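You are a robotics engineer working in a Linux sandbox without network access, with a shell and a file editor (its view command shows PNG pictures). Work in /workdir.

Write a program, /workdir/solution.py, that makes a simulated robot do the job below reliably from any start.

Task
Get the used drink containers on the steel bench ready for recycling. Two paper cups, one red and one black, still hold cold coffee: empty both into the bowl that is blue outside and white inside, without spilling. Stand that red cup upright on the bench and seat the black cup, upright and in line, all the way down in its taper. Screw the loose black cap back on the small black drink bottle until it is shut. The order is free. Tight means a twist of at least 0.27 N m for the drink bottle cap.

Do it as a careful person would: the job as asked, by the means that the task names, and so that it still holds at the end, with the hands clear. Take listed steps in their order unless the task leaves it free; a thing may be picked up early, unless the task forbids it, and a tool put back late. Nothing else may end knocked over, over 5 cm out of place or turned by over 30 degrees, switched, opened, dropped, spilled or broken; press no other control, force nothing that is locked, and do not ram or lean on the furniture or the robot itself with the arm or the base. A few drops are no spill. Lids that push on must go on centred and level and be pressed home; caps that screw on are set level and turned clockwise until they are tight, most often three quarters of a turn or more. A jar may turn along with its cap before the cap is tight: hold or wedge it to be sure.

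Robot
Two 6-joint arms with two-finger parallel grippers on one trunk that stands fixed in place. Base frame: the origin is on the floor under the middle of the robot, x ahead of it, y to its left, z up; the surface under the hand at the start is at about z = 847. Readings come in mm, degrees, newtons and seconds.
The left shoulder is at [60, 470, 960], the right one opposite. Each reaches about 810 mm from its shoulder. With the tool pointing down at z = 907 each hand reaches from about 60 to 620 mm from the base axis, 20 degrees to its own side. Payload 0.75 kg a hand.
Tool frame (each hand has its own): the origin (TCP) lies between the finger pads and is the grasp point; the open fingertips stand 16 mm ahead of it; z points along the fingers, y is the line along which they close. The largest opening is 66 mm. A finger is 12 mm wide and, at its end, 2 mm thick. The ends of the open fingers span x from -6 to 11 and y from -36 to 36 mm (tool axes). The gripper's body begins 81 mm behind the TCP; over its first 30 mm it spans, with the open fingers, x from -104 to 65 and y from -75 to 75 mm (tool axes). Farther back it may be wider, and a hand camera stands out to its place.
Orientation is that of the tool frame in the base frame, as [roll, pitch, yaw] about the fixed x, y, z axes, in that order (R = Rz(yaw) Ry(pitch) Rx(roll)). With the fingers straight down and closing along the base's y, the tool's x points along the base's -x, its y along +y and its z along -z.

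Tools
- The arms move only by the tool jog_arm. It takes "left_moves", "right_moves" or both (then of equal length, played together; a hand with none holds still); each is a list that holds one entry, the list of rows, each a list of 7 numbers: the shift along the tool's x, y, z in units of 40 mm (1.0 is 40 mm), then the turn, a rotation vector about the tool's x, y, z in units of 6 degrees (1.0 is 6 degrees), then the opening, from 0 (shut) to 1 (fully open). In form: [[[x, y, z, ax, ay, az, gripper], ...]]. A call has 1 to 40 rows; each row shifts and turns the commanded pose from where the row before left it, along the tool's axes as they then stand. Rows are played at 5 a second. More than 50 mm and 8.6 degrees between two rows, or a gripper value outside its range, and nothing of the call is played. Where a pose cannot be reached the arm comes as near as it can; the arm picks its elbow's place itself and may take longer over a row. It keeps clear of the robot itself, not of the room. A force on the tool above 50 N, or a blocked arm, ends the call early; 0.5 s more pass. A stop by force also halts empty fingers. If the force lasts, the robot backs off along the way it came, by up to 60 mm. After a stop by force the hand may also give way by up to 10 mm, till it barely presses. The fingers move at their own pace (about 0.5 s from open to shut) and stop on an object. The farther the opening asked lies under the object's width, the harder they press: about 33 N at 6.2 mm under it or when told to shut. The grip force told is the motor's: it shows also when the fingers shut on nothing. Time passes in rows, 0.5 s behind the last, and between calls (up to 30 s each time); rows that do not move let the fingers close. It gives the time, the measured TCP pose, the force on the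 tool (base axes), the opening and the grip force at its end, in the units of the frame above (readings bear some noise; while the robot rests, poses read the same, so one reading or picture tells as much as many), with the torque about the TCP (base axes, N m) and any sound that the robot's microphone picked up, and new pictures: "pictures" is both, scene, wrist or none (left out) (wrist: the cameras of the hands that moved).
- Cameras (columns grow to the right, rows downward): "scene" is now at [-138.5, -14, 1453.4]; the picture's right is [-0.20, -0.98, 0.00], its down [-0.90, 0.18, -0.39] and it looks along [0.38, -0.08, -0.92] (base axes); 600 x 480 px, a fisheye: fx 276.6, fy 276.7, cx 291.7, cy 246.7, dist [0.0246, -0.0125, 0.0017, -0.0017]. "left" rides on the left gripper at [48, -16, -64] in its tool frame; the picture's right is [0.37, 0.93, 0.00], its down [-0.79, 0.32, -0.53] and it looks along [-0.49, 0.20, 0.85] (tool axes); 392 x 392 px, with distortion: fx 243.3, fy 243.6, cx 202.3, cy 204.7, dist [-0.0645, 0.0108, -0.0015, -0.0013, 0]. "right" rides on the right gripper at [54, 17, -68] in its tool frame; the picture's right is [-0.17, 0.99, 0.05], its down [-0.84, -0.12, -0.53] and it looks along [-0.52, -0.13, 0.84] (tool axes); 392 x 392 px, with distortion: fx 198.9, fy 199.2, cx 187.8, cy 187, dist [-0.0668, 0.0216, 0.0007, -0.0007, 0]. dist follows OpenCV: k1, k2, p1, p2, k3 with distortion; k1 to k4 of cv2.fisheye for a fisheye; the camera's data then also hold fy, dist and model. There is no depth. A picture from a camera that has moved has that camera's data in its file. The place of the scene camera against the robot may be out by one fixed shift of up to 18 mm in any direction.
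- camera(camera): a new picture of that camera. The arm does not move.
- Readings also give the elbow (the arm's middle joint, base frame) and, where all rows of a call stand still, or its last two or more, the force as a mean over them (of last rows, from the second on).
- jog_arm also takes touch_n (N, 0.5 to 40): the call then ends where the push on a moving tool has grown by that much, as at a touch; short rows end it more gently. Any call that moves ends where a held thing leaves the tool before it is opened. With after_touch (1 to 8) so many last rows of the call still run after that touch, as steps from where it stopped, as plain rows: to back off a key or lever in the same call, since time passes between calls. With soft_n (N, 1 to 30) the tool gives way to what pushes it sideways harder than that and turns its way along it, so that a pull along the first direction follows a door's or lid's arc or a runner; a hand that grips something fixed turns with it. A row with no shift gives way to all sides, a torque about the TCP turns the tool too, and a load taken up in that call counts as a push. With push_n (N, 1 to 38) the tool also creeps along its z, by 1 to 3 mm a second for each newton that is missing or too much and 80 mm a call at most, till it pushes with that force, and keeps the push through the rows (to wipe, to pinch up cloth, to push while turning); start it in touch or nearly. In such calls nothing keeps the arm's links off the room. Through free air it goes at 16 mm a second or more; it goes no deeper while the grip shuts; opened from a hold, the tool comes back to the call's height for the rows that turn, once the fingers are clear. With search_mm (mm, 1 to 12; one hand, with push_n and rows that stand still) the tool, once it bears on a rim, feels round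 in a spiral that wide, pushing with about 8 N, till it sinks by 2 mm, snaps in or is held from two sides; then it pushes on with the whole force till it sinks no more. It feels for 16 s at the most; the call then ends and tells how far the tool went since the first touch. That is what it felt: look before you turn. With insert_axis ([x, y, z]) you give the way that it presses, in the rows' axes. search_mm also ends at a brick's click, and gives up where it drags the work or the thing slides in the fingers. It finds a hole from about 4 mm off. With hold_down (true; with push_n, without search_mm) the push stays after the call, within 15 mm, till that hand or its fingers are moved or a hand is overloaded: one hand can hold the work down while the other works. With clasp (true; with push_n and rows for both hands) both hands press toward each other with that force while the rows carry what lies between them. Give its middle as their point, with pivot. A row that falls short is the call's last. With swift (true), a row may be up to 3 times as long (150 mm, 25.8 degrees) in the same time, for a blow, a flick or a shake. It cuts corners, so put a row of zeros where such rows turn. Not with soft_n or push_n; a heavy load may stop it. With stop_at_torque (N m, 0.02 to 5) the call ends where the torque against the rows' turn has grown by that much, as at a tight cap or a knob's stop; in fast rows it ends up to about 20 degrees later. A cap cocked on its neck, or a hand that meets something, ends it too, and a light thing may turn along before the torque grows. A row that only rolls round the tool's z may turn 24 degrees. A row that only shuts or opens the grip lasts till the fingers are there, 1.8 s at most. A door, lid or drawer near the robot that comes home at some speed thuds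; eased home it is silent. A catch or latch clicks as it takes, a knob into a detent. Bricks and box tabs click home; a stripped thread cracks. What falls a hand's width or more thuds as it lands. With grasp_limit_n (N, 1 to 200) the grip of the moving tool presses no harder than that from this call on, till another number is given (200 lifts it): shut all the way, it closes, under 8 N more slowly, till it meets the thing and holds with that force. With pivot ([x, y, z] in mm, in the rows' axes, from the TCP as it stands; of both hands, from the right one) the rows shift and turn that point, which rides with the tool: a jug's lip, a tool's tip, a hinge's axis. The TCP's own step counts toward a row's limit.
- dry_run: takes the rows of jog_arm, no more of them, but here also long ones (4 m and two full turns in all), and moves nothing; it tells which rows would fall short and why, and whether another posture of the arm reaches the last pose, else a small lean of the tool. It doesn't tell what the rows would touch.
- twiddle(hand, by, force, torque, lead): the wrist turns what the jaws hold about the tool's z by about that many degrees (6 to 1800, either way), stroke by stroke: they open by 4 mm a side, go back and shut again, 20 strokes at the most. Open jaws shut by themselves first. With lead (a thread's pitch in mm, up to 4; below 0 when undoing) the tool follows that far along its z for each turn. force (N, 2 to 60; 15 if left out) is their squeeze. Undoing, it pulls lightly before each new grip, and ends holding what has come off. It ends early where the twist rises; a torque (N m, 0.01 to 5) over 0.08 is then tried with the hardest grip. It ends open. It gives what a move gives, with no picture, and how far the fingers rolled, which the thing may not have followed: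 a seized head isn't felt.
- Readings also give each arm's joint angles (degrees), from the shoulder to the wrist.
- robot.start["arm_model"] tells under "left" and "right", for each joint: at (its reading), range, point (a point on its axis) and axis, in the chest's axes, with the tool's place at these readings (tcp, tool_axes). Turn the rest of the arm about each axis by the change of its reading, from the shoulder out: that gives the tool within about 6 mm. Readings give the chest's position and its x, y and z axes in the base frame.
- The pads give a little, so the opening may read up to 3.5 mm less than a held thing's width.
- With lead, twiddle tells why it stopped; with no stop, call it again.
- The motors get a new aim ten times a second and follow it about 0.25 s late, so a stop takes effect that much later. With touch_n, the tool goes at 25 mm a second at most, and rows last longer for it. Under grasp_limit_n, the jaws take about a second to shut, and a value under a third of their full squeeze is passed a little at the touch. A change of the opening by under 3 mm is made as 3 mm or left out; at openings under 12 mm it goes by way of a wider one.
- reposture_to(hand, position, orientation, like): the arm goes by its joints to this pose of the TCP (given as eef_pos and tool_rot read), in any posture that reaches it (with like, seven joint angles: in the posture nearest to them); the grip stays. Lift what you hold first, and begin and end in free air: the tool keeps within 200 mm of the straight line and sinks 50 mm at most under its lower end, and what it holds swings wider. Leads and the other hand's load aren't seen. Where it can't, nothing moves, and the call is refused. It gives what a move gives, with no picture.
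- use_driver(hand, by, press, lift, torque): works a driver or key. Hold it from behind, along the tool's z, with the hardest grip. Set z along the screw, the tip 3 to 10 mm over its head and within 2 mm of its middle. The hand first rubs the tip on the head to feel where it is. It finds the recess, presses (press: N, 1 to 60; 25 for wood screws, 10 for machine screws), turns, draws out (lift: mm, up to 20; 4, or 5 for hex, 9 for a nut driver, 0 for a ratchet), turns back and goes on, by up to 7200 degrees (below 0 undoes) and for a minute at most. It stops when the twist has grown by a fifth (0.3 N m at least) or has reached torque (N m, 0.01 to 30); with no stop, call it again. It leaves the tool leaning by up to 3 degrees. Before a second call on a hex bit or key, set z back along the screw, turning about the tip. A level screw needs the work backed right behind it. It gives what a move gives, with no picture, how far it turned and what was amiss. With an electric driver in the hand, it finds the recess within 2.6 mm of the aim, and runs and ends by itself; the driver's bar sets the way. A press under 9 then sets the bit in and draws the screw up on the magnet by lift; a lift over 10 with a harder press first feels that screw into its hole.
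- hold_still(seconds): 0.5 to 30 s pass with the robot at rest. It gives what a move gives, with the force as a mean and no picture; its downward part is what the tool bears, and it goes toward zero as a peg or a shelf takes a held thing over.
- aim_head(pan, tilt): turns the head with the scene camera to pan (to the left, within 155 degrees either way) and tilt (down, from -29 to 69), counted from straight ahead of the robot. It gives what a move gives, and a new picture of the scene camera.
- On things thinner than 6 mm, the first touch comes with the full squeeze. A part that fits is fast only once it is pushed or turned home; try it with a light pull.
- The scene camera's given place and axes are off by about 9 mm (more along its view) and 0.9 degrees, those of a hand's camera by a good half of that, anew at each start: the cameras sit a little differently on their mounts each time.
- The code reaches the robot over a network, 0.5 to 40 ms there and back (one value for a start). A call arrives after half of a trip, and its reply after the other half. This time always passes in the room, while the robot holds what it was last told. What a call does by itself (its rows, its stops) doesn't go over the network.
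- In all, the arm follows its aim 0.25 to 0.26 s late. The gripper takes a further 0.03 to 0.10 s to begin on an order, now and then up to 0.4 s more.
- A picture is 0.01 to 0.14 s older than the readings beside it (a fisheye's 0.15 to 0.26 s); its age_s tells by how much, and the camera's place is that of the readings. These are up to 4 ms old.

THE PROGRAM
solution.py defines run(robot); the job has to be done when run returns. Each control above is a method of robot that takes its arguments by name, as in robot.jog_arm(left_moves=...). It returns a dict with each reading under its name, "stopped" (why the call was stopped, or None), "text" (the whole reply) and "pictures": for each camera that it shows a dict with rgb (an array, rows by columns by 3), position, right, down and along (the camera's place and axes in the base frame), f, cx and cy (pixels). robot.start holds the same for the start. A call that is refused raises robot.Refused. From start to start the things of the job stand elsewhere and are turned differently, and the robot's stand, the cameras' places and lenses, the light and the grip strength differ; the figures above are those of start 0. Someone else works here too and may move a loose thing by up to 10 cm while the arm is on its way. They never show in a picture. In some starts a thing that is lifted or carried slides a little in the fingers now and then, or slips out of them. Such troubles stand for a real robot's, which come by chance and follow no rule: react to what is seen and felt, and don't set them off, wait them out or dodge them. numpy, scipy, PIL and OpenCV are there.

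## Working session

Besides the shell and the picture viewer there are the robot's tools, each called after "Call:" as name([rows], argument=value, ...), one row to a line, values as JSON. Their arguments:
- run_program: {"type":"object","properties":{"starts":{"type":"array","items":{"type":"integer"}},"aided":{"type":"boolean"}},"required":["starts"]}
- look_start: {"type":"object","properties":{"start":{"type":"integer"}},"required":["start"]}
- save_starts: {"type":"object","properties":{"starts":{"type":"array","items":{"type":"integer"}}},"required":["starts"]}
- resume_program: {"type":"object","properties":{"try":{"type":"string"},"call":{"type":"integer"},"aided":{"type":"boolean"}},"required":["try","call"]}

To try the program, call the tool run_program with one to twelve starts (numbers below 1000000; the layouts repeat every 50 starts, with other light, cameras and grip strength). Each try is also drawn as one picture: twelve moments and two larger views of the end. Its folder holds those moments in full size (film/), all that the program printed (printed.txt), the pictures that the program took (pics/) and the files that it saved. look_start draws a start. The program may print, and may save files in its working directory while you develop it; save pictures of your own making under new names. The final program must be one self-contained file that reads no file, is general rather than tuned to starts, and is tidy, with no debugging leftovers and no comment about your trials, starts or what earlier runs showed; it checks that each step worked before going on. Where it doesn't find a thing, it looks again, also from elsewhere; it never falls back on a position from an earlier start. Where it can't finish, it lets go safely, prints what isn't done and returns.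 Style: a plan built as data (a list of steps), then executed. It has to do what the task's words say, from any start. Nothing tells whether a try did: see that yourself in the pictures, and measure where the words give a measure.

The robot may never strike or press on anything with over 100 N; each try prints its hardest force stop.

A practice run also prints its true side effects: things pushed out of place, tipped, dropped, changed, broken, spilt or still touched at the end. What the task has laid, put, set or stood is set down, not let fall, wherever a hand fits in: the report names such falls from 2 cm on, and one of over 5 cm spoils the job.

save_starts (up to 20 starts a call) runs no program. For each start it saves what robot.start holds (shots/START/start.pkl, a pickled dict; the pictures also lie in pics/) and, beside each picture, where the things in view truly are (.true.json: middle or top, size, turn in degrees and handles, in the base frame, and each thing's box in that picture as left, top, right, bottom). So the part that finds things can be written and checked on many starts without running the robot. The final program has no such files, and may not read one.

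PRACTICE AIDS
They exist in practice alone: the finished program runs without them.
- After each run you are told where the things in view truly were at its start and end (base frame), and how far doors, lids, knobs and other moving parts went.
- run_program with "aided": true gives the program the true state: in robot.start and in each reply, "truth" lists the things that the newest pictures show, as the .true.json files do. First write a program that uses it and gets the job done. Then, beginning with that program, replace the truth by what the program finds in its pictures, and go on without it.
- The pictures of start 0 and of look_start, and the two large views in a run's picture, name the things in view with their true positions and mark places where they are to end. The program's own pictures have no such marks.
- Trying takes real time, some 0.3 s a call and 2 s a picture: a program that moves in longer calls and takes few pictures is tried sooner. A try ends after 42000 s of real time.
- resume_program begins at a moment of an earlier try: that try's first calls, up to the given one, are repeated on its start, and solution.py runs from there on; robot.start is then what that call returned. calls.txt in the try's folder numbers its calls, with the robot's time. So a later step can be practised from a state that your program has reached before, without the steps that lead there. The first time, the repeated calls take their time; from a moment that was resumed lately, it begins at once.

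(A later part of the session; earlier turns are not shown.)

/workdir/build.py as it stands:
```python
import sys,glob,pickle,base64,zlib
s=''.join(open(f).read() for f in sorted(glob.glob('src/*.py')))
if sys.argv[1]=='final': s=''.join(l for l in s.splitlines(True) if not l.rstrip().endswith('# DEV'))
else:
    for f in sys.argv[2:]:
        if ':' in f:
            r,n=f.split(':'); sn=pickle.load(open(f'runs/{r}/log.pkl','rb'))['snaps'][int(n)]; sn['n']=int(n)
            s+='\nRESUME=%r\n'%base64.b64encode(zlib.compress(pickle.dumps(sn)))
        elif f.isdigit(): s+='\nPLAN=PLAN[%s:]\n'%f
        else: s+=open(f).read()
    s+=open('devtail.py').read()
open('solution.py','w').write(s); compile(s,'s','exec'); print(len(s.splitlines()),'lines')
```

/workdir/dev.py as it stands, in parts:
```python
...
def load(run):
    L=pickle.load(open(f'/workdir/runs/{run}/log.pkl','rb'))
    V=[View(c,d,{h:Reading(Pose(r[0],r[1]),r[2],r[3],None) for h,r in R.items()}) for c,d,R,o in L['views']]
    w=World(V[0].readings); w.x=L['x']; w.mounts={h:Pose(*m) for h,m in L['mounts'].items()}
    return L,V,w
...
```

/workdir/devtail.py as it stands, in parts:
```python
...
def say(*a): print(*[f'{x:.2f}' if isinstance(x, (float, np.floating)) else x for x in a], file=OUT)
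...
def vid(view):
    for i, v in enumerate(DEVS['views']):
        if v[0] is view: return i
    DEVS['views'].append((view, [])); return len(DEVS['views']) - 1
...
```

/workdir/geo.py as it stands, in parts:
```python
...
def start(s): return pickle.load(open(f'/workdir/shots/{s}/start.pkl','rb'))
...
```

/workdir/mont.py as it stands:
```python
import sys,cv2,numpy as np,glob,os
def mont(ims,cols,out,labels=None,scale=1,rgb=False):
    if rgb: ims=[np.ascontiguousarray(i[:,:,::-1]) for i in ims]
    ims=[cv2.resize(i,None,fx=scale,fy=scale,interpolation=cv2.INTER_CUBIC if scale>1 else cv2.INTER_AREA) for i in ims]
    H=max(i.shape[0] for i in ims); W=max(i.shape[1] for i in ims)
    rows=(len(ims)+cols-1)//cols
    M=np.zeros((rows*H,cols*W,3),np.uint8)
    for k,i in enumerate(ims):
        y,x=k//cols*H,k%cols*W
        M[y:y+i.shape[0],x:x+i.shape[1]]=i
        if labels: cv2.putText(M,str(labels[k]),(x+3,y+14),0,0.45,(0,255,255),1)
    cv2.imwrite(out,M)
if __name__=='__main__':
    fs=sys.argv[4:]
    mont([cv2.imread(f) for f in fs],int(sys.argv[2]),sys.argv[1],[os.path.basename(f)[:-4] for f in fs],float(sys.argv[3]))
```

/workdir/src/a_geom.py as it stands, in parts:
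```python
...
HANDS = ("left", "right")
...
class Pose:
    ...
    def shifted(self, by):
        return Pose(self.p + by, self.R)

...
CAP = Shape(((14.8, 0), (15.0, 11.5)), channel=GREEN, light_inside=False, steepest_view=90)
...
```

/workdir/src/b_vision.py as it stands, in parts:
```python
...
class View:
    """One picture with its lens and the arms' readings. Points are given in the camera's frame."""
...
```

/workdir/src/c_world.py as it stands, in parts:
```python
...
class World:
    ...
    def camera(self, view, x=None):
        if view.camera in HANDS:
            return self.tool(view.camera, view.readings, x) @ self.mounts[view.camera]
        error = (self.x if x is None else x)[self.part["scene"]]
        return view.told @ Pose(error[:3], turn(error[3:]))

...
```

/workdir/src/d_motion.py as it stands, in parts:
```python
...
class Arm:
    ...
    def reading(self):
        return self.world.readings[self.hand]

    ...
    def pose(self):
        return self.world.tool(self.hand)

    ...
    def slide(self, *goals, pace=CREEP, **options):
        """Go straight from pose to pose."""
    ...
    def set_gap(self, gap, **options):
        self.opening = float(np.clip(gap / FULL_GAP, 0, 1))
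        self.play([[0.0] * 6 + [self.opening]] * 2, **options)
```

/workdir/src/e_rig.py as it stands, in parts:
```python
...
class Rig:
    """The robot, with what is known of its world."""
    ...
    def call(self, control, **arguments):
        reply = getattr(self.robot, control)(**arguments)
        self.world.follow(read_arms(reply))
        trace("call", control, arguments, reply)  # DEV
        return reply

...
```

```bash
cd /workdir && cat src/f_skills.py src/g_bottle.py; cat dev.py t_reach.py views.py show.sh
```

```text
# ---------------------------------------------------------------- taking and setting down

def grip_at(height, pitch, point):
    """A thing's pose in the frame of a pitched tool, with its axis at that height passing through a tool point."""
    R = tool_axes(0, pitch).T
    return Pose(np.array(point, float) - R @ Z * height, R)


def holding(grip, place, heading):
    """The tool pose that holds a thing upright with its foot at a place."""
    ahead = unit(np.cross(Y, grip.axis))
    R = turn(Z * heading) @ np.array([ahead, np.cross(grip.axis, ahead), grip.axis])
    return Pose(place - R @ grip.p, R)


def backed_off(pose, distance):
    return pose.shifted(-distance * pose.axis)


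def headings(hand, place, spread=60):
    return heading_of(place - shoulder(hand)) + np.linspace(-spread, spread, 13)


def cheapest(options):
    """The option with the least cost, which comes first in each."""
    return min(options, key=lambda option: option[0])


CUP_GRIPS = [grip_at(56, pitch, (-1, 0, 1)) for pitch in (35, 45)]
STEADYING_GRIPS = [grip_at(88, 7, (3, 0, 2))]
SCREWING_GRIPS = [grip_at(2.5, 90, (1, 0, FINGERTIP))]
GRIPS = {"red cup": CUP_GRIPS, "black cup": CUP_GRIPS,
         "bottle": STEADYING_GRIPS + [grip_at(100, pitch, (3, 0, 2)) for pitch in (20, 35)],
         "cap": SCREWING_GRIPS + [grip_at(6.5, pitch, (2, 0, 14.5)) for pitch in (65, 45)]}
SQUEEZE = {"red cup": 6, "black cup": 6, "bottle": 25, "cap": 12}
HOVER = 75.0
WORTH_A_MOVE = 1.5


def best_heading(planner, grip, place):
    """The cost and the heading at which a hand best gets to a thing at a place, and away again."""
    spread = 130 if grip.axis[2] < -0.95 else 60
    return cheapest((planner.cost(*(backed_off(holding(grip, place, heading), d) for d in (0, HOVER))), heading)
                    for heading in headings(planner.hand, place, spread))


def reach_cost(world, hand, name, grip, place=None):
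    return best_heading(Planner(world, hand, [name]), grip, world.place(name) if place is None else place)[0]


def close_on(rig, hand, name, grip):
    """Bring the fingers round a standing thing, looking at it on the way, and shut them."""
    world, arm, shape = rig.world, rig.arms[hand], rig.world.shapes[name]
    arm.set_gap(2 * shape.radius + 18)
    for _ in range(4):
        place = world.place(name)
        cost, heading = best_heading(Planner(world, hand, [name]), grip, place)
        if cost == np.inf:
            raise Trouble(f"the {hand} hand can't get at the {name}")
        hover = backed_off(holding(grip, place, heading), HOVER)
        arm.travel(hover)
        for back in (HOVER / 2, 0, 0):
            world.loosen(name, 1.5)
            if name not in rig.look(hand) or np.linalg.norm(world.place(name) - place) > 15:
                break
            arm.engaged = name
            arm.move_to(backed_off(holding(grip, world.place(name), heading), back))
        else:
            seen = arm.pose.inverse() @ upright(world.place(name))
            arm.set_gap(0, grasp_limit_n=SQUEEZE[name])
            if abs(arm.reading.gap / shape.radius - 1.75) > 0.4:
                raise Trouble(f"the fingers missed the {name}")
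            return seen.shifted(-Y * seen(shape.middle))
        arm.slide(hover, pace=GENTLE)
        arm.engaged = None
        rig.locate(name)
    raise Trouble(f"the {name} keeps evading the {hand} hand")


def take(rig, hand, name, grip):
    arm = rig.arms[hand]
    rig.world.held[hand] = name, close_on(rig, hand, name, grip)
    rig.world.forget(name)
    arm.slide(arm.pose.shifted(Z * 10))
    return check_grip(rig, hand)


def check_grip(rig, hand):
    """Look at what a hand holds, and past it; gives the thing's pose in the tool frame."""
    view = rig.picture(hand)
    rig.world.sight_held(view, hand)
    rig.world.study(view)
    return rig.world.held[hand][1]


def lower_to_touch(arm, pose, most):
    """Sink from a pose until the arm no longer follows; tells whether it met something."""
    for depth in np.arange(4, most + 8, 3):
        arm.slide(pose.shifted(-Z * depth))
        trace("touch", depth, pose.p[2] - arm.pose.p[2])  # DEV
        if pose.p[2] - arm.pose.p[2] < depth - 4.5:
            arm.slide(arm.pose.shifted(-Z))
            return True
    return False


def let_go(rig, hand):
    arm = rig.arms[hand]
    name, arm.engaged = arm.engaged, None
    rig.world.held.pop(hand, None)
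    arm.set_gap(2 * rig.world.shapes[name].radius + 18)
    arm.slide(backed_off(arm.pose, HOVER), pace=GENTLE)


def set_down(rig, hand, spot):
    world, arm = rig.world, rig.arms[hand]
    name, grip = world.held[hand]
    _, heading = best_heading(Planner(world, hand), grip, spot)
    arm.travel(holding(grip, spot + Z * 18, heading))
    grip = check_grip(rig, hand)
    above = holding(grip, flat(spot) + Z * (world.bench + 5), heading)
    if Planner(world, hand).cost(above) == np.inf:
        raise Trouble(f"there is no room to set down the {name}")
    arm.move_to(above)
    if not lower_to_touch(arm, above, 14):
        raise Trouble(f"the {name} didn't meet the bench")
    world.put(name, (arm.pose @ grip).p, 4.0)
    let_go(rig, hand)
    if name not in rig.look(hand):
        raise Trouble(f"the {name} isn't standing where it was set down")


def shift_to(rig, name, cost_at):
    """See to it that a thing stands where cost_at is small; move it only if that is worth it."""
    world, options = rig.world, [(cost_at(rig.world.place(name)) - WORTH_A_MOVE, None, None, None)]
    if options[0][0] > 0:
        spots = sorted(((cost_at(spot) + np.linalg.norm(spot - world.place(name)) / 800, spot)
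                        for spot in rig.free_spots(name)), key=lambda option: option[0])
        for hand, grip in itertools.product(HANDS, GRIPS[name]):
            taking = reach_cost(world, hand, name, grip)
            for cost, spot in spots:
                if cost + taking / 2 < cheapest(options)[0]:
                    options.append((cost + (taking + reach_cost(world, hand, name, grip, spot)) / 2, hand, grip, spot))
    cost, hand, grip, spot = cheapest(options)
    trace("shift", name, cost, hand, spot)  # DEV
    if cost == np.inf:
        raise Trouble(f"the {name} can't be brought within reach")
    if hand:
        take(rig, hand, name, grip)
        set_down(rig, hand, spot)
        rig.park(hand)


# ---------------------------------------------------------------- the cups

def pour_poses(grip, bowl, heading, side, steepest, short):
    """Tool poses that tip a cup forward and to one side, with its lip a little short of the bowl's middle.

    The farther forward it tips, the better the stream clears the lower finger, and the steeper the tool must stand.
    """
    level, ahead = holding(grip, bowl, heading).R, turn(Z * heading) @ X
    sine, cosine = -level[2, 2], np.hypot(*level[:2, 2])
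    poses = []
    for tilt in np.radians(np.linspace(0.01, 108, 13)):
        fall = sine * np.cos(tilt) + cosine * np.sin(tilt) * np.cos(np.radians(45))
        fall = np.clip(fall, np.sin(np.radians(26)), np.sin(np.radians(steepest)))
        lip = np.arccos(np.clip((fall - sine * np.cos(tilt)) / (cosine * np.sin(tilt)), 0, 1))
        R = turn(turn(Z * (90 + side * np.degrees(lip))) @ ahead * np.degrees(tilt)) @ level
        R = turn(Z * (heading - heading_of(R[:, 2]))) @ R
        cup = Pose(np.zeros(3), R) @ grip
        stream = cup(Z * CUP.height) + unit(flat(cup.axis)) * (CUP.radius * cup.axis[2] + 6) + short * ahead
        poses.append(Pose(bowl - flat(stream) + Z * (BOWL.height + 12 - cup(CUP.rings())[:, 2].min()), R))
    return poses


def best_pour(planner, grip, bowl):
    """The cost of the best pour, and its arguments for pour_poses."""
    return cheapest((planner.cost(*pour_poses(grip, bowl, heading, side, *style)[::2]) + extra, (heading, side, *style))
                    for heading in headings(planner.hand, bowl) for side in (-1, 1)
                    for *style, extra in ((58, 3, 0), (50, 10, 0.25), (43, 17, 0.7), (36, 26, 1.8)))


# ---------------------------------------------------------------- the bottle

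def over_neck(hand, grip, bottle, height):
    """The tool pose that holds the cap's lower edge this high over the bottle's mouth."""
    return holding(grip, bottle + Z * (BOTTLE.height + height), heading_of(bottle - shoulder(hand)))


def best_capper(world, bottle):
    """The cost of capping a bottle at this place, and the hand that would turn the cap."""
    def cost(hand):
        turning = Planner(world, hand, ["bottle"]).cost(*(over_neck(hand, SCREWING_GRIPS[0], bottle, h) for h in (-10, 28)))
        if turning == np.inf:
            return turning
        fetching = 0.8 * (np.linalg.norm(world.place("cap") - shoulder(hand)) > 620)
        return turning + fetching + reach_cost(world, OTHER[hand], "bottle", STEADYING_GRIPS[0], bottle)

    return cheapest((cost(hand), hand) for hand in HANDS)
import os; os.environ['OMP_NUM_THREADS']='1'; os.environ['OPENBLAS_NUM_THREADS']='1'
import glob,pickle,sys,time,geo
from mont import mont
exec(''.join(open(f).read() for f in sorted(glob.glob('/workdir/src/*.py'))))
np.set_printoptions(precision=1,suppress=True,linewidth=200,floatmode='fixed')
EV=[]
def trace(*a): EV.append(a)
def true_places(T):
    o={}
    for t in T:
        n={'used paper cup':'black cup' if 'red cup' in o else 'red cup','used bowl':'bowl','empty drink bottle':'bottle','drink bottle cap':'cap'}.get(t['name'])
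        if n: o[n]=np.array(t['centre'],float)-Z*SHAPES[n].height/2
    return o
def draw(view,items,mask=None,k=2):
    im=cv2.resize(view.data['rgb'],None,fx=k,fy=k,interpolation=cv2.INTER_CUBIC)
    if mask is not None: im[cv2.resize(mask,None,fx=k,fy=k)<.5,2]|=96
    for shape,pose,c in items:
        for p in view.pixels(pose(shape.outline(pose.inverse().p,60)[0])): cv2.circle(im,((p+.5)*k-.5).round().astype(int).tolist(),1,c,-1)
    return im
def load(run):
    L=pickle.load(open(f'/workdir/runs/{run}/log.pkl','rb'))
    V=[View(c,d,{h:Reading(Pose(r[0],r[1]),r[2],r[3],None) for h,r in R.items()}) for c,d,R,o in L['views']]
    w=World(V[0].readings); w.x=L['x']; w.mounts={h:Pose(*m) for h,m in L['mounts'].items()}
    return L,V,w
def at(L,w,n):
    s=L['snaps'][max(k for k in L['snaps'] if k<=n)]; t=lambda p:Pose(np.array(p[0]),np.array(p[1]))
    w.x,w.P,w.part,w.standing=np.array(s['x']),np.array(s['P']),dict(s['part']),list(s['standing']); w.held={h:(n,t(p)) for h,(n,p) in s['held'].items()}
    for n,p in s['shapes'].items(): w.shapes[n]=__import__('dataclasses').replace(w.shapes[n],profile=p)
from dev import *
def ideal(s):
    d=geo.start(s); R=read_arms(d); T=true_places(geo.truth(s,'scene'))
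    for c in HANDS:
        for n,p in true_places(geo.truth(s,c)).items():
            if n not in T and 'cup' not in n: T[n]=p
    for h in HANDS: R[h].pose=about_shoulder(h,*PARKED); R[h].joints=solve_joints(h,R[h].pose)
    w=World(R); w.x[w.part['bench']]=T['bowl'][2]
    for n,p in T.items(): w.put(n,p,1)
    return w
def job(s):
    w=ideal(s); f=lambda c:'-' if c==np.inf else f'{c:.1f}'; o=f'{s:2d}'
    for n in ('red cup','black cup'):
        o+=' '+n[:3]+' '+'/'.join(f(min(best_heading(Planner(w,h,[n]),g,w.place(n))[0] for g in CUP_GRIPS)) for h in HANDS)
    o+=' pour '
    for h in HANDS:
        b=cheapest(best_pour(Planner(w,h,[],('red cup',g)),g,w.place('bowl')) for g in CUP_GRIPS); o+=f(b[0])+(f'@{abs(b[2])}' if b[0]<99 else '')+'/'
    hull=cv2.convexHull(np.array([w.place(n)[:2] for n in w.standing],np.float32))
    w.forget('red cup'); w.forget('black cup')
    for n in ('bottle','cap'):
        if n in w.standing: o+=' '+n[:3]+' '+'/'.join(f(best_heading(Planner(w,h,[n]),GRIPS[n][0],w.place(n))[0]) for h in HANDS)
    for out in (0,60):
      S=[p for p in grid(np.arange(240,700,20),np.arange(-300,301,20),[w.bench]) if cv2.pointPolygonTest(hull,p[:2].tolist(),True)>=-out and np.linalg.norm(p-w.place('bowl'))>110 and p[0]>=hull[:,0,0].min()]
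      o+=' |'
      for c in HANDS:
        best=(np.inf,None)
        for p in S:
            if c=='right' and np.linalg.norm(p-w.place('cap'))<70: continue
            a=Planner(w,c,['cap','bottle']).cost(*(holding(SCREWING_GRIPS[0],p+Z*z,heading_of(p-shoulder(c))) for z in (150,190)))
            if a<best[0]: best=cheapest([best,(a+best_heading(Planner(w,OTHER[c],['cap','bottle']),STEADYING_GRIPS[0],p)[0],p)])
        o+=f' {c[0]} {f(best[0])}'+('' if best[1] is None else f'({best[1][0]:.0f},{best[1][1]:.0f})')
    return o
if __name__=='__main__':
    from multiprocessing import Pool
    for o in Pool(2).imap(job,range(40)): print(o)
import sys,pickle,cv2,numpy as np
from mont import mont
# views.py cols scale run:i,j,k run:i-j
ims=[];lab=[];k=float(sys.argv[2])
for a in sys.argv[3:]:
    r,ii=a.split(':'); V=pickle.load(open(f'runs/{r}/log.pkl','rb'))['views']
    for t in ii.split(','):
        t=t.split('-')
        for i in range(int(t[0]),min(int(t[-1])+1,len(V))):
            c,d,_,o=V[i]; im=cv2.resize(d['rgb'],None,fx=k*(1.3 if c=='scene' else 1),fy=k*(1.3 if c=='scene' else 1),interpolation=cv2.INTER_CUBIC); kk=k*(1.3 if c=='scene' else 1)
            im=(255*(im/255.)**.7).astype(np.uint8)
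            for n,p,f in o[:8]:
                for P,col in ((p,(0,255,0)),(f,(255,0,0))):
                    for u in P[::2] if col[1] else P: cv2.circle(im,((u+.5)*kk-.5).round().astype(int).tolist(),0 if k<1.2 else 1,col,-1)
            if c=='scene': im=im[int(90*kk):int(391*kk),int(150*kk):int(451*kk)]
            ims.append(im); lab.append(f'{r[4:]} v{i} {c}')
mont(ims,int(sys.argv[1]),'tmp/a.png',lab,rgb=True)
#!/bin/bash
# show.sh RUNGLOB PATTERN
for R in runs/$1*; do echo "== $R"; grep -E "${2:-STEP|Trouble|Error|TEXT|shift}" $R/out.txt | sed 's/  */ /g' | cut -c1-${3:-150}; grep -E " c[0-9]+ t" $R/out.txt | tail -1 | cut -c1-30; done
```

```bash
cd /workdir && grep -E "picture|STEP" runs/012_start20/out.txt | tail -12 | tr '\n' ';'; tail -22 runs/012_start20/out.txt | cut -c1-170; python3 - <<'E'
import pickle
L=pickle.load(open('runs/012_start20/log.pkl','rb'))
print(len(L['views']))
for t in L['calls'][-1][2].get('truth',[]): print({k:v for k,v in t.items() if k!='box'})
E
python3 views.py 3 1.2 012_start20:22-27
```

```text
  c66 picture v17 right;  c71 picture v18 right;  c77 picture v19 right;  c82 picture v20 left;  c89 picture v21 left;  c91 picture v22 left;  c100 picture v23 left;  c101 picture v24 right;  c111 picture v25 right;  c113 picture v26 right;  c114 picture v27 left;STEP 114 over right [ -0.7  -0.5 166.1];    settle right [ 1.1 -1.5  0.5] 0.21 [-0.1 -0.4  0.5 -0.1 -0.1  0.0]
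  c106 t139 w142/9  r 1r  z1062.7 F [11.5 12.0  5.3] gap 29.80 10.00  
    settle right [ 0.6 -2.2  0.9] 0.30 [-0.1 -0.4  0.5 -0.1 -0.1  0.0]
  c107 t140 w143/9  r 1r  z1060.9 F [-1.5 -2.4  0.8] gap 29.80 9.90  
    settle right [ 0.3 -1.7 -0.9] 0.49 [ 0.1 -0.3  0.5 -0.1 -0.1  0.0]
  c108 t140 w144/9  r 1r  z1060.6 F [ -9.5 -12.7  -7.9] gap 29.80 10.00  
    settle right [ 0.9 -1.2 -1.2] 0.48 [ 0.1 -0.3  0.4 -0.1 -0.1  0.0]
  c109 t141 w145/9  r 1r  z1061.0 F [-7.3 -8.3 -5.7] gap 29.80 9.90  
    settle right [ 1.3 -0.5 -0.8] 0.42 [ 0.1 -0.3  0.4 -0.1 -0.1  0.0]
  c110 t142 w146/9  r 1r  z1060.9 F [-1.9 -2.9  0.3] gap 29.80 9.60  
  c111 picture v25 right
 gives [97.5 97.6 89.1 90.0 85.7]
    sight v25 right cap ag 0.98 seen 0.53 chi 0 [ 0.5  0.2 -1.2  1.3  2.9  0.0]  
    sight v25 right bowl ag 0.91 seen 0.72 chi 0 [-0.6  1.5 -0.9 -1.4  0.6  0.3]  
  c112 t144 w149/9  r 7r  z1040.3 F [11.4 14.2  6.2] gap 29.80 10.20  
    settle right [-0.3 -0.5  0.4] 0.49 [ 0.1 -0.3  0.4 -0.1 -0.1  0.0]
  c113 picture v26 right
 gives [94.9 97.5 95.0 90.9 82.0]
    sight v26 right cap ag 0.97 seen 0.50 chi 0 [-0.3 -0.0  0.0  0.4  2.0  0.1]  
    sight v26 right bowl ag 0.90 seen 0.75 chi 1 [-0.7  1.7 -0.1 -1.8  0.5  0.2]  
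  c114 picture v27 left
STEP 114 over right [ -0.7  -0.5 166.1]
28
{'name': 'used paper cup', 'centre': [352.0, -44.0, 885.0], 'size': [57.0, 54.0, 58.0], 'yaw': -103.0, 'tilt': 0, 'foot_top_z': [856.0, 915.0]}
{'name': 'used bowl', 'centre': [517.0, 66.0, 890.0], 'size': [150.0, 148.0, 68.0], 'yaw': 86.0, 'tilt': 0, 'foot_top_z': [856.0, 924.0]}
{'name': 'steel bench top', 'top': [627.0, 389.0, 856.0], 'size': [1590.0, 736.0], 'yaw': -88.0}
{'name': 'used paper cup', 'centre': [290.0, 156.0, 885.0], 'size': [57.0, 54.0, 58.0], 'yaw': -92.0, 'tilt': 0, 'foot_top_z': [856.0, 915.0]}
{'name': 'empty drink bottle', 'centre': [336.0, -146.0, 938.0], 'size': [50.0, 50.0, 162.0], 'yaw': 45.0, 'tilt': 0, 'foot_top_z': [856.0, 1019.0]}
{'name': 'drink bottle cap', 'centre': [334.0, -145.0, 1027.0], 'size': [31.0, 30.0, 12.0], 'yaw': -27.0, 'tilt': 4, 'foot_top_z': [1019.0, 1034.0]}
```

View /workdir/tmp/a.png

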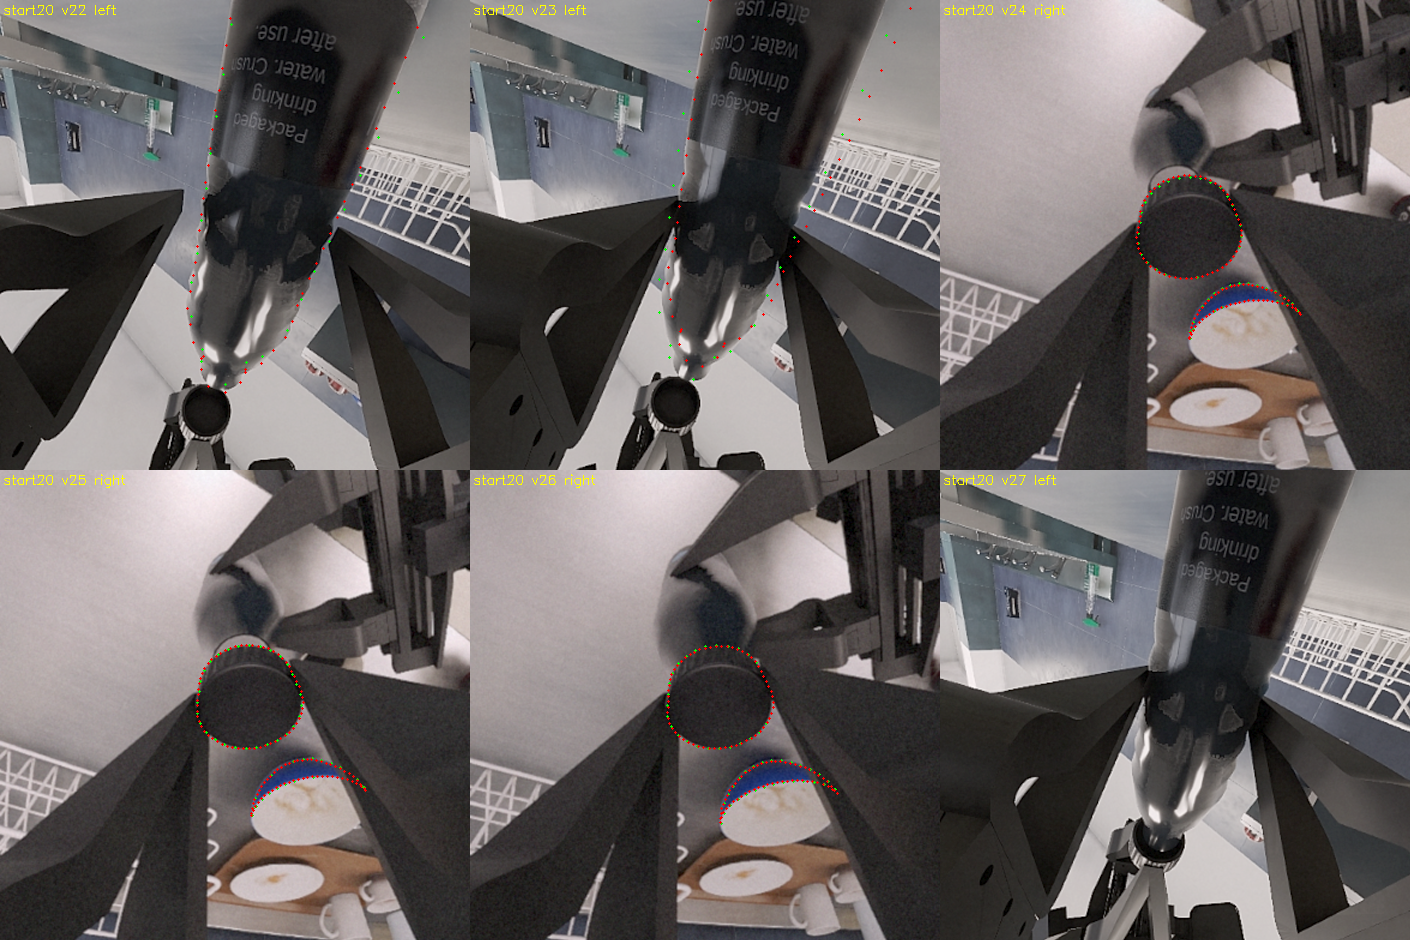

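```bash
cd /workdir && cat > exp_tail.py <<'E'

def tr(r):
    for t in r.get('truth',[]):
        if 'bottle' in t['name']: say('   TRUE',{k:v for k,v in t.items() if k not in('box','size')})
def both(rig):
    for h in HANDS:
        r=rig.robot.camera(camera=h); DEVS['n']+=1; vid(View(h,r['pictures'][h],rig.world.readings))
    tr(r)
def run(robot):
    rig=Rig(robot); w=rig.world; hand='right'; arm=rig.arms[hand]
    top=arm.pose
    for d in (4,7,10,13,16):
        arm.slide(top.shifted(-Z*d)); say('depth',d,top.p-arm.pose.p); tr(rig.robot.camera(camera='right')); DEVS['n']+=1
    both(rig)
    rig.call('jog_arm',right_moves=[[[0]*7]*5],push_n=6,search_mm=3); say('search',top.p-arm.pose.p); both(rig)
    for i in range(4):
        rig.call('twiddle',hand=hand,by=200,force=15,torque=0.33,lead=2.5); say('tw',top.p-arm.pose.p); both(rig)
E
python3 build.py dev exp_tail.py 012_start20:114
```

```text
1257 lines
```

Call:
resume_program(try="012_start20", call=114, aided=true)

```text
start 20: the program ran to its end; ended at 290 s after 27 calls; force stops 0; side effects: litter bottle is still touched; picture: runs/013_start20/film.png
truly, at the start (base frame, mm): used paper cup middle [352.0, -44.0, 885.0], turned -103.0 degrees; used bowl middle [517.0, 66.0, 890.0], turned 86.0 degrees; steel bench top top [627.0, 389.0, 856.0], turned -88.0 degrees; used paper cup middle [290.0, 156.0, 885.0], turned -92.0 degrees; empty drink bottle middle [504.0, -285.0, 937.0], turned 17.0 degrees; drink bottle cap middle [396.0, -214.0, 862.0], turned -147.0 degrees; used fork middle [456.0, 300.0, 867.0], turned -51.0 degrees
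truly, at the end (base frame, mm): used paper cup middle [352.0, -44.0, 885.0], turned -103.0 degrees; used bowl middle [517.0, 66.0, 890.0], turned 86.0 degrees; steel bench top top [627.0, 389.0, 856.0], turned -88.0 degrees; used paper cup middle [290.0, 156.0, 885.0], turned -92.0 degrees; empty drink bottle middle [333.0, -146.0, 937.0], turned 40.0 degrees; drink bottle cap middle [333.0, -146.0, 1017.0], turned 176.0 degrees
truly, parts that move: steel bench drawer slides from 0 (shut) to 605 (open) mm: 0 at the start, 0 to 0 on the way, 0 at the end
```

```bash
cd /workdir && cat runs/013_start20/out.txt | sed 's/  */ /g' | cut -c1-420; python3 views.py 4 0.9 013_start20:0-11
```

```text
 c115 t145 w139/0 r 1r z1038.0 F [11.8 13.8 7.9] gap 29.80 9.90 
depth 4 [0.3 0.2 2.1]
 TRUE {'name': 'empty drink bottle', 'centre': [336.0, -145.0, 937.0], 'yaw': 45.0, 'tilt': 0, 'foot_top_z': [856.0, 1018.0]}
 TRUE {'name': 'drink bottle cap', 'centre': [334.0, -146.0, 1024.0], 'yaw': -27.0, 'tilt': 5, 'foot_top_z': [1017.0, 1031.0]}
 c117 t146 w140/0 r 1r z1037.6 F [ 2.3 2.0 12.4] gap 29.80 10.20 
depth 7 [-0.3 -0.4 2.4]
 TRUE {'name': 'empty drink bottle', 'centre': [336.0, -145.0, 937.0], 'yaw': 45.0, 'tilt': 0, 'foot_top_z': [856.0, 1018.0]}
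 TRUE {'name': 'drink bottle cap', 'centre': [334.0, -145.0, 1024.0], 'yaw': -27.0, 'tilt': 5, 'foot_top_z': [1017.0, 1031.0]}
 c119 t147 w143/0 r 2r z1031.9 F [ 7.1 7.7 14.9] gap 29.80 9.70 
depth 10 [-1.0 0.1 8.1]
 TRUE {'name': 'empty drink bottle', 'centre': [335.0, -145.0, 937.0], 'yaw': 42.0, 'tilt': 0, 'foot_top_z': [856.0, 1018.0]}
 TRUE {'name': 'drink bottle cap', 'centre': [335.0, -145.0, 1018.0], 'yaw': -27.0, 'tilt': 0, 'foot_top_z': [1012.0, 1025.0]}
 c121 t148 w145/0 r 2r z1031.8 F [ 7.0 7.7 19.4] gap 29.80 9.80 
depth 13 [-1.1 -0.0 8.1]
 TRUE {'name': 'empty drink bottle', 'centre': [335.0, -145.0, 937.0], 'yaw': 42.0, 'tilt': 0, 'foot_top_z': [856.0, 1018.0]}
 TRUE {'name': 'drink bottle cap', 'centre': [335.0, -145.0, 1018.0], 'yaw': -27.0, 'tilt': 0, 'foot_top_z': [1012.0, 1025.0]}
 c123 t149 w147/0 r 2r z1031.7 F [ 7.2 6.9 20.7] gap 29.80 10.10 
depth 16 [-1.1 -0.0 8.2]
 TRUE {'name': 'empty drink bottle', 'centre': [335.0, -145.0, 937.0], 'yaw': 42.0, 'tilt': 0, 'foot_top_z': [856.0, 1018.0]}
 TRUE {'name': 'drink bottle cap', 'centre': [335.0, -145.0, 1018.0], 'yaw': -27.0, 'tilt': 0, 'foot_top_z': [1012.0, 1024.0]}
 TRUE {'name': 'empty drink bottle', 'centre': [335.0, -145.0, 937.0], 'yaw': 42.0, 'tilt': 0, 'foot_top_z': [856.0, 1018.0]}
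 TRUE {'name': 'drink bottle cap', 'centre': [335.0, -145.0, 1018.0], 'yaw': -27.0, 'tilt': 0, 'foot_top_z': [1012.0, 1024.0]}
 c127 t166 w177/0 r 5r {'push_n': 6, 'search_mm': 3} z1028.5 F [ -3.6 -10.4 0.2] gap 29.40 10.40 TEXT the right tool went since the first touch: [-3.3, -1.0, -3.3]
search [ 2.2 1.1 11.2]
 TRUE {'name': 'empty drink bottle', 'centre': [332.0, -146.0, 937.0], 'yaw': 41.0, 'tilt': 1, 'foot_top_z': [856.0, 1019.0]}
 TRUE {'name': 'drink bottle cap', 'centre': [331.0, -147.0, 1019.0], 'yaw': -28.0, 'tilt': 1, 'foot_top_z': [1013.0, 1025.0]}
 c130 t200 w220/0 twiddle r 0r {'hand': 'right', 'by': 200, 'force': 15, 'torque': 0.33, 'lead': 2.5} z1027.2 F [-2.6 -2.6 -0.4] gap 29.80 12.30 the arm has no room for the strokes TEXT fingers rolled: 153.0 | strokes: 5 | stopped: the arm has no room for the strokes
tw [ 4.7 5.6 12.3]
 TRUE {'name': 'empty drink bottle', 'centre': [333.0, -146.0, 937.0], 'yaw': 41.0, 'tilt': 0, 'foot_top_z': [856.0, 1018.0]}
 TRUE {'name': 'drink bottle cap', 'centre': [333.0, -146.0, 1017.0], 'yaw': 179.0, 'tilt': 0, 'foot_top_z': [1011.0, 1023.0]}
 c133 t226 w255/0 twiddle r 0r {'hand': 'right', 'by': 200, 'force': 15, 'torque': 0.33, 'lead': 2.5} z1027.3 F [5.0 4.6 1.5] gap 30.10 12.40 the arm has no room for the strokes TEXT fingers rolled: 3.0 | strokes: 3 | stopped: the arm has no room for the strokes
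tw [ 3.8 8.0 12.2]
 TRUE {'name': 'empty drink bottle', 'centre': [332.0, -146.0, 937.0], 'yaw': 40.0, 'tilt': 1, 'foot_top_z': [856.0, 1019.0]}
 TRUE {'name': 'drink bottle cap', 'centre': [331.0, -146.0, 1018.0], 'yaw': 176.0, 'tilt': 1, 'foot_top_z': [1011.0, 1024.0]}
 c136 t285 w325/1 twiddle r 0r {'hand': 'right', 'by': 200, 'force': 15, 'torque': 0.33, 'lead': 2.5} z1051.7 F [-6.7 -8.2 -8.2] gap 65.90 0.10 the force on the tool changed by as much as was asked; the commanded pose is now the measured one TEXT stopped: the force on the tool changed by as much as was asked; the commanded pose is now the measured one | fingers rolled: 2.0 | strokes: 2
tw [ 2.8 11.7 -12.1]
 TRUE {'name': 'empty drink bottle', 'centre': [333.0, -146.0, 937.0], 'yaw': 40.0, 'tilt': 0, 'foot_top_z': [856.0, 1019.0]}
 TRUE {'name': 'drink bottle cap', 'centre': [333.0, -146.0, 1017.0], 'yaw': 176.0, 'tilt': 0, 'foot_top_z': [1011.0, 1023.0]}
 c139 t290 w332/1 twiddle r 0r {'hand': 'right', 'by': 200, 'force': 15, 'torque': 0.33, 'lead': 2.5} z1052.3 F [-3.1 -1.3 -2.5] gap 0.00 18.10 the jaws are shut, and hold nothing TEXT fingers rolled: 0.0 | strokes: 0 | stopped: the jaws are shut, and hold nothing
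tw [ 3.0 12.2 -12.7]
 TRUE {'name': 'empty drink bottle', 'centre': [333.0, -146.0, 937.0], 'yaw': 40.0, 'tilt': 0, 'foot_top_z': [856.0, 1018.0]}
 TRUE {'name': 'drink bottle cap', 'centre': [333.0, -146.0, 1017.0], 'yaw': 176.0, 'tilt': 0, 'foot_top_z': [1011.0, 1023.0]}
```

View /workdir/tmp/a.png

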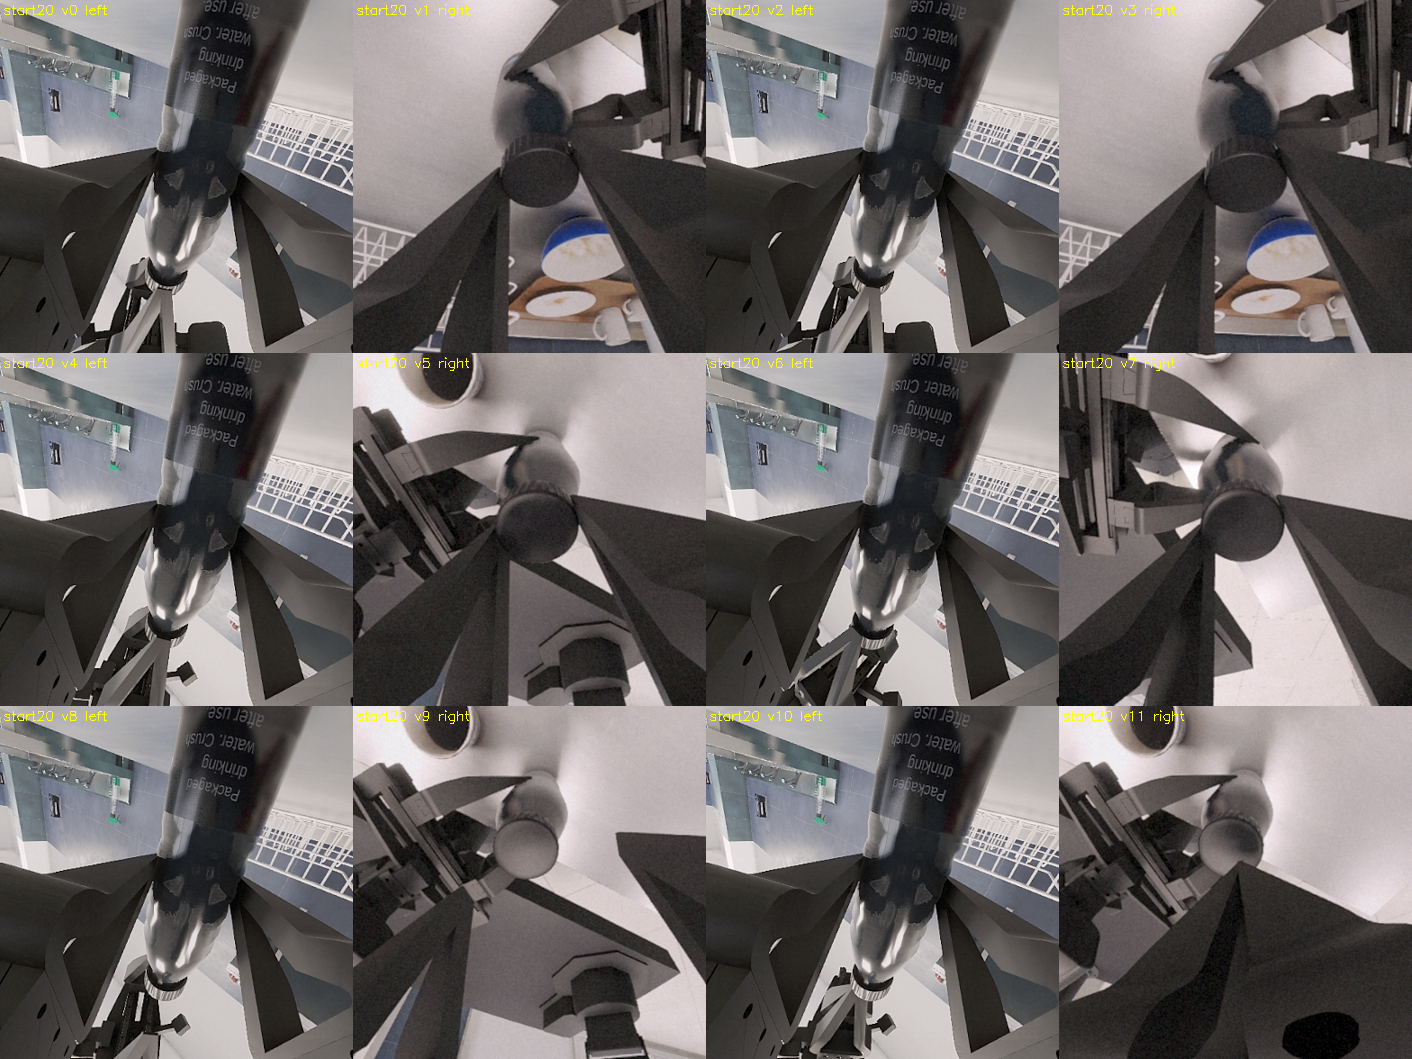

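```bash
cd /workdir && python3 - <<'E'
import pickle
L=pickle.load(open('runs/013_start20/log.pkl','rb'))
for c,a,r in L['calls'][4:]: print(c,r['right_joint angles'],r['right_tool_rot'],r['right_eef_pos'],r['right_moment'],r['left_moment'],r['left_eef_pos'])
import geo
print([(j['range']) for j in geo.start(20)['arm_model']['right']['joints']] if 'joints' in geo.start(20)['arm_model']['right'] else geo.start(20)['arm_model']['right'])
E
cat > exp_tail.py <<'E'

def tr(r):
    say('   TRUE',[[v for k,v in t.items() if k not in('box','size','name')] for t in r.get('truth',[]) if 'bottle' in t['name']])
def both(rig,hs=HANDS):
    for h in hs:
        r=rig.robot.camera(camera=h); DEVS['n']+=1; vid(View(h,r['pictures'][h],rig.world.readings))
    tr(r)
def run(robot):
    rig=Rig(robot); w=rig.world; hand='right'; arm=rig.arms[hand]
    top=arm.pose
    for d in (4,7,10,13):
        arm.slide(top.shifted(-Z*d)); say('depth',d,top.p-arm.pose.p)
    for s in (1,-1):
        say(robot.dry_run(right_moves=[[[0,0,0,0,0,s*2.0,0]]*16])['text']); DEVS['n']+=1
    for i in range(14):
        r=rig.call('jog_arm',right_moves=[[[0,0,0,0,0,1,0]]*2]); say(r['right_joint angles'],r['right_moment'],r['left_moment'])
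    both(rig)
E
python3 build.py dev exp_tail.py 012_start20:114
```

```text
jog_arm [48.4, 9.0, 0.0, 84.1, 2.5, 81.3, -3.3] [177.8, 5.7, -128.7] [335.7, -146.8, 1031.7] [-0.34, 0.3, 0.01] [-0.11, -0.06, 0.06] [326.2, -136.9, 933.5]
jog_arm [48.8, 7.8, 0.0, 86.5, 2.2, 79.1, -3.1] [178.1, 6.7, -128.6] [332.3, -147.9, 1028.5] [0.34, -0.44, -0.03] [0.02, -0.14, 0.1] [323.6, -138.0, 933.7]
twiddle [48.6, 8.0, 0.0, 86.3, 2.3, 80.9, 172.3] [-178.3, -5.0, 55.9] [329.5, -152.4, 1027.2] [0.1, -0.24, 0.05] [-0.05, 0.11, 0.0] [324.8, -137.2, 933.4]
twiddle [48.1, 8.0, 0.0, 86.3, 2.7, 81.2, 138.9] [179.1, -5.1, 88.9] [330.4, -154.8, 1027.3] [0.07, -0.22, 0.01] [0.05, -0.03, -0.04] [323.8, -137.7, 933.6]
twiddle [47.0, 8.8, 0.0, 80.5, 4.1, 88.4, 175.3] [-176.1, -2.6, 51.5] [331.2, -158.5, 1051.7] [0.22, -0.35, -0.03] [-0.02, 0.01, -0.14] [325.1, -137.1, 933.5]
twiddle [46.9, 8.8, 0.0, 80.4, 4.2, 88.7, 175.3] [-175.9, -2.4, 51.4] [331.0, -159.0, 1052.3] [-0.01, 0.11, -0.02] [0.02, -0.02, -0.13] [325.1, -137.1, 933.5]
{'at': [49.05, 1.41, 0.0, 66.63, 0.03, 112.58, 49.03], 'range': [[-175.0, 175.0], [-104.0, 70.0], [0.0, 0.0], [2.0, 178.0], [-175.0, 175.0], [-105.0, 126.0], [-175.0, 175.0]], 'point': [[60.0, -470.0, -48.0], [60.0, -470.0, 0.0], [60.0, -470.0, 0.0], [103.9, -419.5, 298.4], [225.4, -279.4, 373.3], [286.2, -209.3, 410.7], [285.4, -210.2, 305.9]], 'axis': [[0.0, 0.0, 1.0], [-0.7552, 0.6555, 0.0], [0.0, 0.0, 0.0], [-0.7552, 0.6555, 0.0], [0.6079, 0.7004, 0.374], [-0.7553, 0.6553, 0.0004], [-0.0074, -0.0079, -0.9999]], 'slides': [False, False, False, False, False, False, False], 'tcp': [284.8, -210.9, 210.9], 'tool_axes': [[-1.0, 0.0004, 0.0066], [0.0003, 1.0, -0.0079], [-0.0066, -0.0079, -0.9999]]}
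1257 lines
```

Call:
resume_program(try="012_start20", call=114, aided=true)

```text
start 20: the program ran to its end; ended at 161 s after 22 calls; force stops 0; side effects: litter bottle is still touched; litter bottle/cap is still touched; picture: runs/014_start20/film.png
truly, at the start (base frame, mm): used paper cup middle [352.0, -44.0, 885.0], turned -103.0 degrees; used bowl middle [517.0, 66.0, 890.0], turned 86.0 degrees; steel bench top top [627.0, 389.0, 856.0], turned -88.0 degrees; used paper cup middle [290.0, 156.0, 885.0], turned -92.0 degrees; empty drink bottle middle [504.0, -285.0, 937.0], turned 17.0 degrees; drink bottle cap middle [396.0, -214.0, 862.0], turned -147.0 degrees; used fork middle [456.0, 300.0, 867.0], turned -51.0 degrees
truly, at the end (base frame, mm): used paper cup middle [352.0, -44.0, 885.0], turned -103.0 degrees; used bowl middle [517.0, 66.0, 890.0], turned 86.0 degrees; steel bench top top [627.0, 389.0, 856.0], turned -88.0 degrees; used paper cup middle [290.0, 156.0, 885.0], turned -92.0 degrees; empty drink bottle middle [336.0, -144.0, 937.0], turned 43.0 degrees; drink bottle cap middle [337.0, -144.0, 1017.0], turned 163.0 degrees
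```

```bash
cd /workdir && cat runs/014_start20/out.txt | sed 's/  */ /g' | cut -c1-520
```

```text
 c115 t145 w1/0 r 1r z1037.8 F [11.2 13.4 7.9] gap 29.80 9.90 
depth 4 [0.4 0.6 2.5]
 c116 t145 w3/0 r 1r z1037.8 F [-2.8 -2.7 9.2] gap 29.80 9.50 
depth 7 [0.2 0.4 2.4]
 c117 t146 w4/0 r 2r z1032.7 F [1.1 0.9 6.1] gap 29.80 10.00 
depth 10 [-0.5 0.1 7.5]
 c118 t148 w6/0 r 2r z1031.6 F [ 7.2 7.6 18.8] gap 29.80 9.60 
depth 13 [-1.4 -0.2 8.5]
right hand would fall short: row 16 (row 16: joint 6 at its end (1 is at the shoulder); short by 2.0 mm and 13.0 degrees; another posture of the arm reaches the last pose)
right hand would fall short: row 15, 16 (row 15: joint 6 at its end (1 is at the shoulder); short by 3.0 mm and 8.0 degrees; another posture of the arm reaches the last pose)
 c121 t149 w8/0 r 2r z1031.4 F [ 7.0 8.2 16.5] gap 29.80 10.50 
[48.3, 9.5, 0.0, 83.6, 2.6, 82.0, 7.9] [-0.38, 0.09, 0.06] [0.03, 0.32, -0.29]
 c122 t150 w9/0 r 2r z1031.2 F [2.1 1.4 9.3] gap 29.80 10.40 
[48.3, 9.5, 0.0, 83.6, 2.5, 81.9, 19.9] [0.01, -0.26, 0.01] [0.01, 0.46, -0.31]
 c123 t150 w11/0 r 2r z1030.9 F [ 3.0 2.5 10.2] gap 29.80 10.60 
[48.3, 9.5, 0.0, 83.7, 2.4, 81.9, 31.8] [-0.02, -0.34, 0.04] [0.02, 0.3, -0.25]
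 c124 t151 w12/0 r 2r z1030.4 F [ 5.9 6.3 16.4] gap 30.10 10.50 
[48.3, 9.5, 0.0, 83.8, 2.4, 81.9, 44.0] [-0.52, 0.03, 0.09] [0.04, 0.23, -0.32]
 c125 t152 w14/0 r 2r z1030.1 F [ 2.6 -0.6 10.3] gap 30.10 11.10 
[48.2, 9.4, 0.0, 83.8, 2.5, 81.9, 56.1] [0.02, -0.16, 0.07] [0.13, 0.21, -0.36]
 c126 t153 w16/0 r 2r z1030.2 F [ 7.9 6.4 17.3] gap 30.10 11.00 
[48.2, 9.4, 0.0, 83.9, 2.5, 81.8, 67.9] [-0.54, 0.16, 0.05] [0.06, 0.08, -0.24]
 c127 t154 w17/0 r 2r z1029.9 F [ 5.9 5.1 15.0] gap 30.10 11.00 
[48.2, 9.4, 0.0, 84.0, 2.5, 81.8, 79.7] [-0.18, -0.08, 0.07] [0.04, 0.22, -0.29]
 c128 t155 w19/0 r 2r z1029.8 F [-2.1 -4.7 5.2] gap 30.10 11.30 
[48.1, 9.4, 0.0, 84.0, 2.6, 81.8, 91.9] [0.09, -0.35, 0.03] [0.03, 0.33, -0.16]
 c129 t156 w21/0 r 2r z1029.4 F [ 1.6 -0.5 8.8] gap 30.10 10.90 
[48.1, 9.4, 0.0, 84.0, 2.6, 81.9, 103.9] [-0.22, 0.05, 0.04] [-0.04, 0.2, -0.07]
 c130 t157 w22/0 r 2r z1029.3 F [ 4.5 3.1 12.4] gap 30.10 11.10 
[48.1, 9.4, 0.0, 84.0, 2.6, 81.9, 115.7] [-0.34, 0.16, 0.06] [-0.06, 0.05, -0.05]
 c131 t158 w24/0 r 2r z1029.0 F [ 4.3 3.8 13.7] gap 30.10 11.10 
[48.1, 9.4, 0.0, 84.1, 2.6, 81.8, 128.0] [-0.4, 0.15, 0.06] [-0.1, 0.01, -0.04]
 c132 t159 w25/0 r 2r z1028.7 F [2.0 1.6 9.2] gap 30.10 11.10 
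[48.1, 9.4, 0.0, 84.1, 2.6, 81.8, 139.9] [-0.33, 0.19, 0.02] [-0.08, 0.35, -0.08]
 c133 t160 w27/0 r 2r z1028.2 F [ 6.9 5.4 14.1] gap 29.80 10.40 
[48.2, 9.4, 0.0, 84.2, 2.6, 81.7, 151.9] [-0.36, 0.08, 0.04] [-0.14, -0.08, 0.01]
 c134 t161 w29/0 r 2r z1027.9 F [ 2.9 3.1 11.1] gap 29.80 10.10 
[48.2, 9.4, 0.0, 84.3, 2.7, 81.6, 163.8] [-0.44, -0.02, 0.1] [-0.11, 0.22, -0.04]
 TRUE [[[336.0, -144.0, 937.0], 43.0, 0, [856.0, 1019.0]], [[337.0, -144.0, 1017.0], 163.0, 1, [1011.0, 1023.0]]]
```

```bash
cd /workdir
cat > exp_tail.py <<'E'

def tr(r):
    say('   TRUE',[[v for k,v in t.items() if k not in('box','size','name')] for t in r.get('truth',[]) if 'bottle' in t['name']])
def both(rig,hs=HANDS):
    for h in hs:
        r=rig.robot.camera(camera=h); DEVS['n']+=1; vid(View(h,r['pictures'][h],rig.world.readings))
    tr(r)
def run(robot):
    rig=Rig(robot); w=rig.world; hand='right'; arm=rig.arms[hand]
    top=arm.pose
    for d in (4,7,10,12):
        arm.slide(top.shifted(-Z*d)); say('depth',d,top.p-arm.pose.p)
    def roll(a,step,**k):
        n=int(np.ceil(abs(a)/step))
        r=rig.call('jog_arm',right_moves=[[[0,0,0,0,0,a/n/6,arm.opening]]*n],**k); say('   Q',r['right_joint angles'][-1],'tw',float(-np.dot(r['right_moment'],arm.reading.pose.axis)),r['left_moment'],r['left_finger_gap']); tr(r)
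    roll(165,12)
    arm.set_gap(42); roll(-325,24); both(rig,['right'])
    arm.set_gap(0,grasp_limit_n=20)
    for i in range(3): roll(30,10,stop_at_torque=.15)
    for i in range(22): roll(10,5)
    both(rig)
E
python3 build.py dev exp_tail.py 012_start20:114
```

```text
1261 lines
```

Call:
resume_program(try="012_start20", call=114, aided=true)

```text
start 20: the program ran to its end; ended at 184 s after 36 calls; force stops 0; side effects: litter bottle is still touched; litter bottle/cap is still touched; picture: runs/015_start20/film.png
truly, at the start (base frame, mm): used paper cup middle [352.0, -44.0, 885.0], turned -103.0 degrees; used bowl middle [517.0, 66.0, 890.0], turned 86.0 degrees; steel bench top top [627.0, 389.0, 856.0], turned -88.0 degrees; used paper cup middle [290.0, 156.0, 885.0], turned -92.0 degrees; empty drink bottle middle [504.0, -285.0, 937.0], turned 17.0 degrees; drink bottle cap middle [396.0, -214.0, 862.0], turned -147.0 degrees; used fork middle [456.0, 300.0, 867.0], turned -51.0 degrees
truly, at the end (base frame, mm): used paper cup middle [352.0, -44.0, 885.0], turned -103.0 degrees; used bowl middle [517.0, 66.0, 890.0], turned 86.0 degrees; steel bench top top [627.0, 389.0, 856.0], turned -88.0 degrees; used paper cup middle [290.0, 156.0, 885.0], turned -92.0 degrees; empty drink bottle middle [329.0, -147.0, 939.0], turned 33.0 degrees; drink bottle cap middle [328.0, -155.0, 1017.0], turned -37.0 degrees
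```

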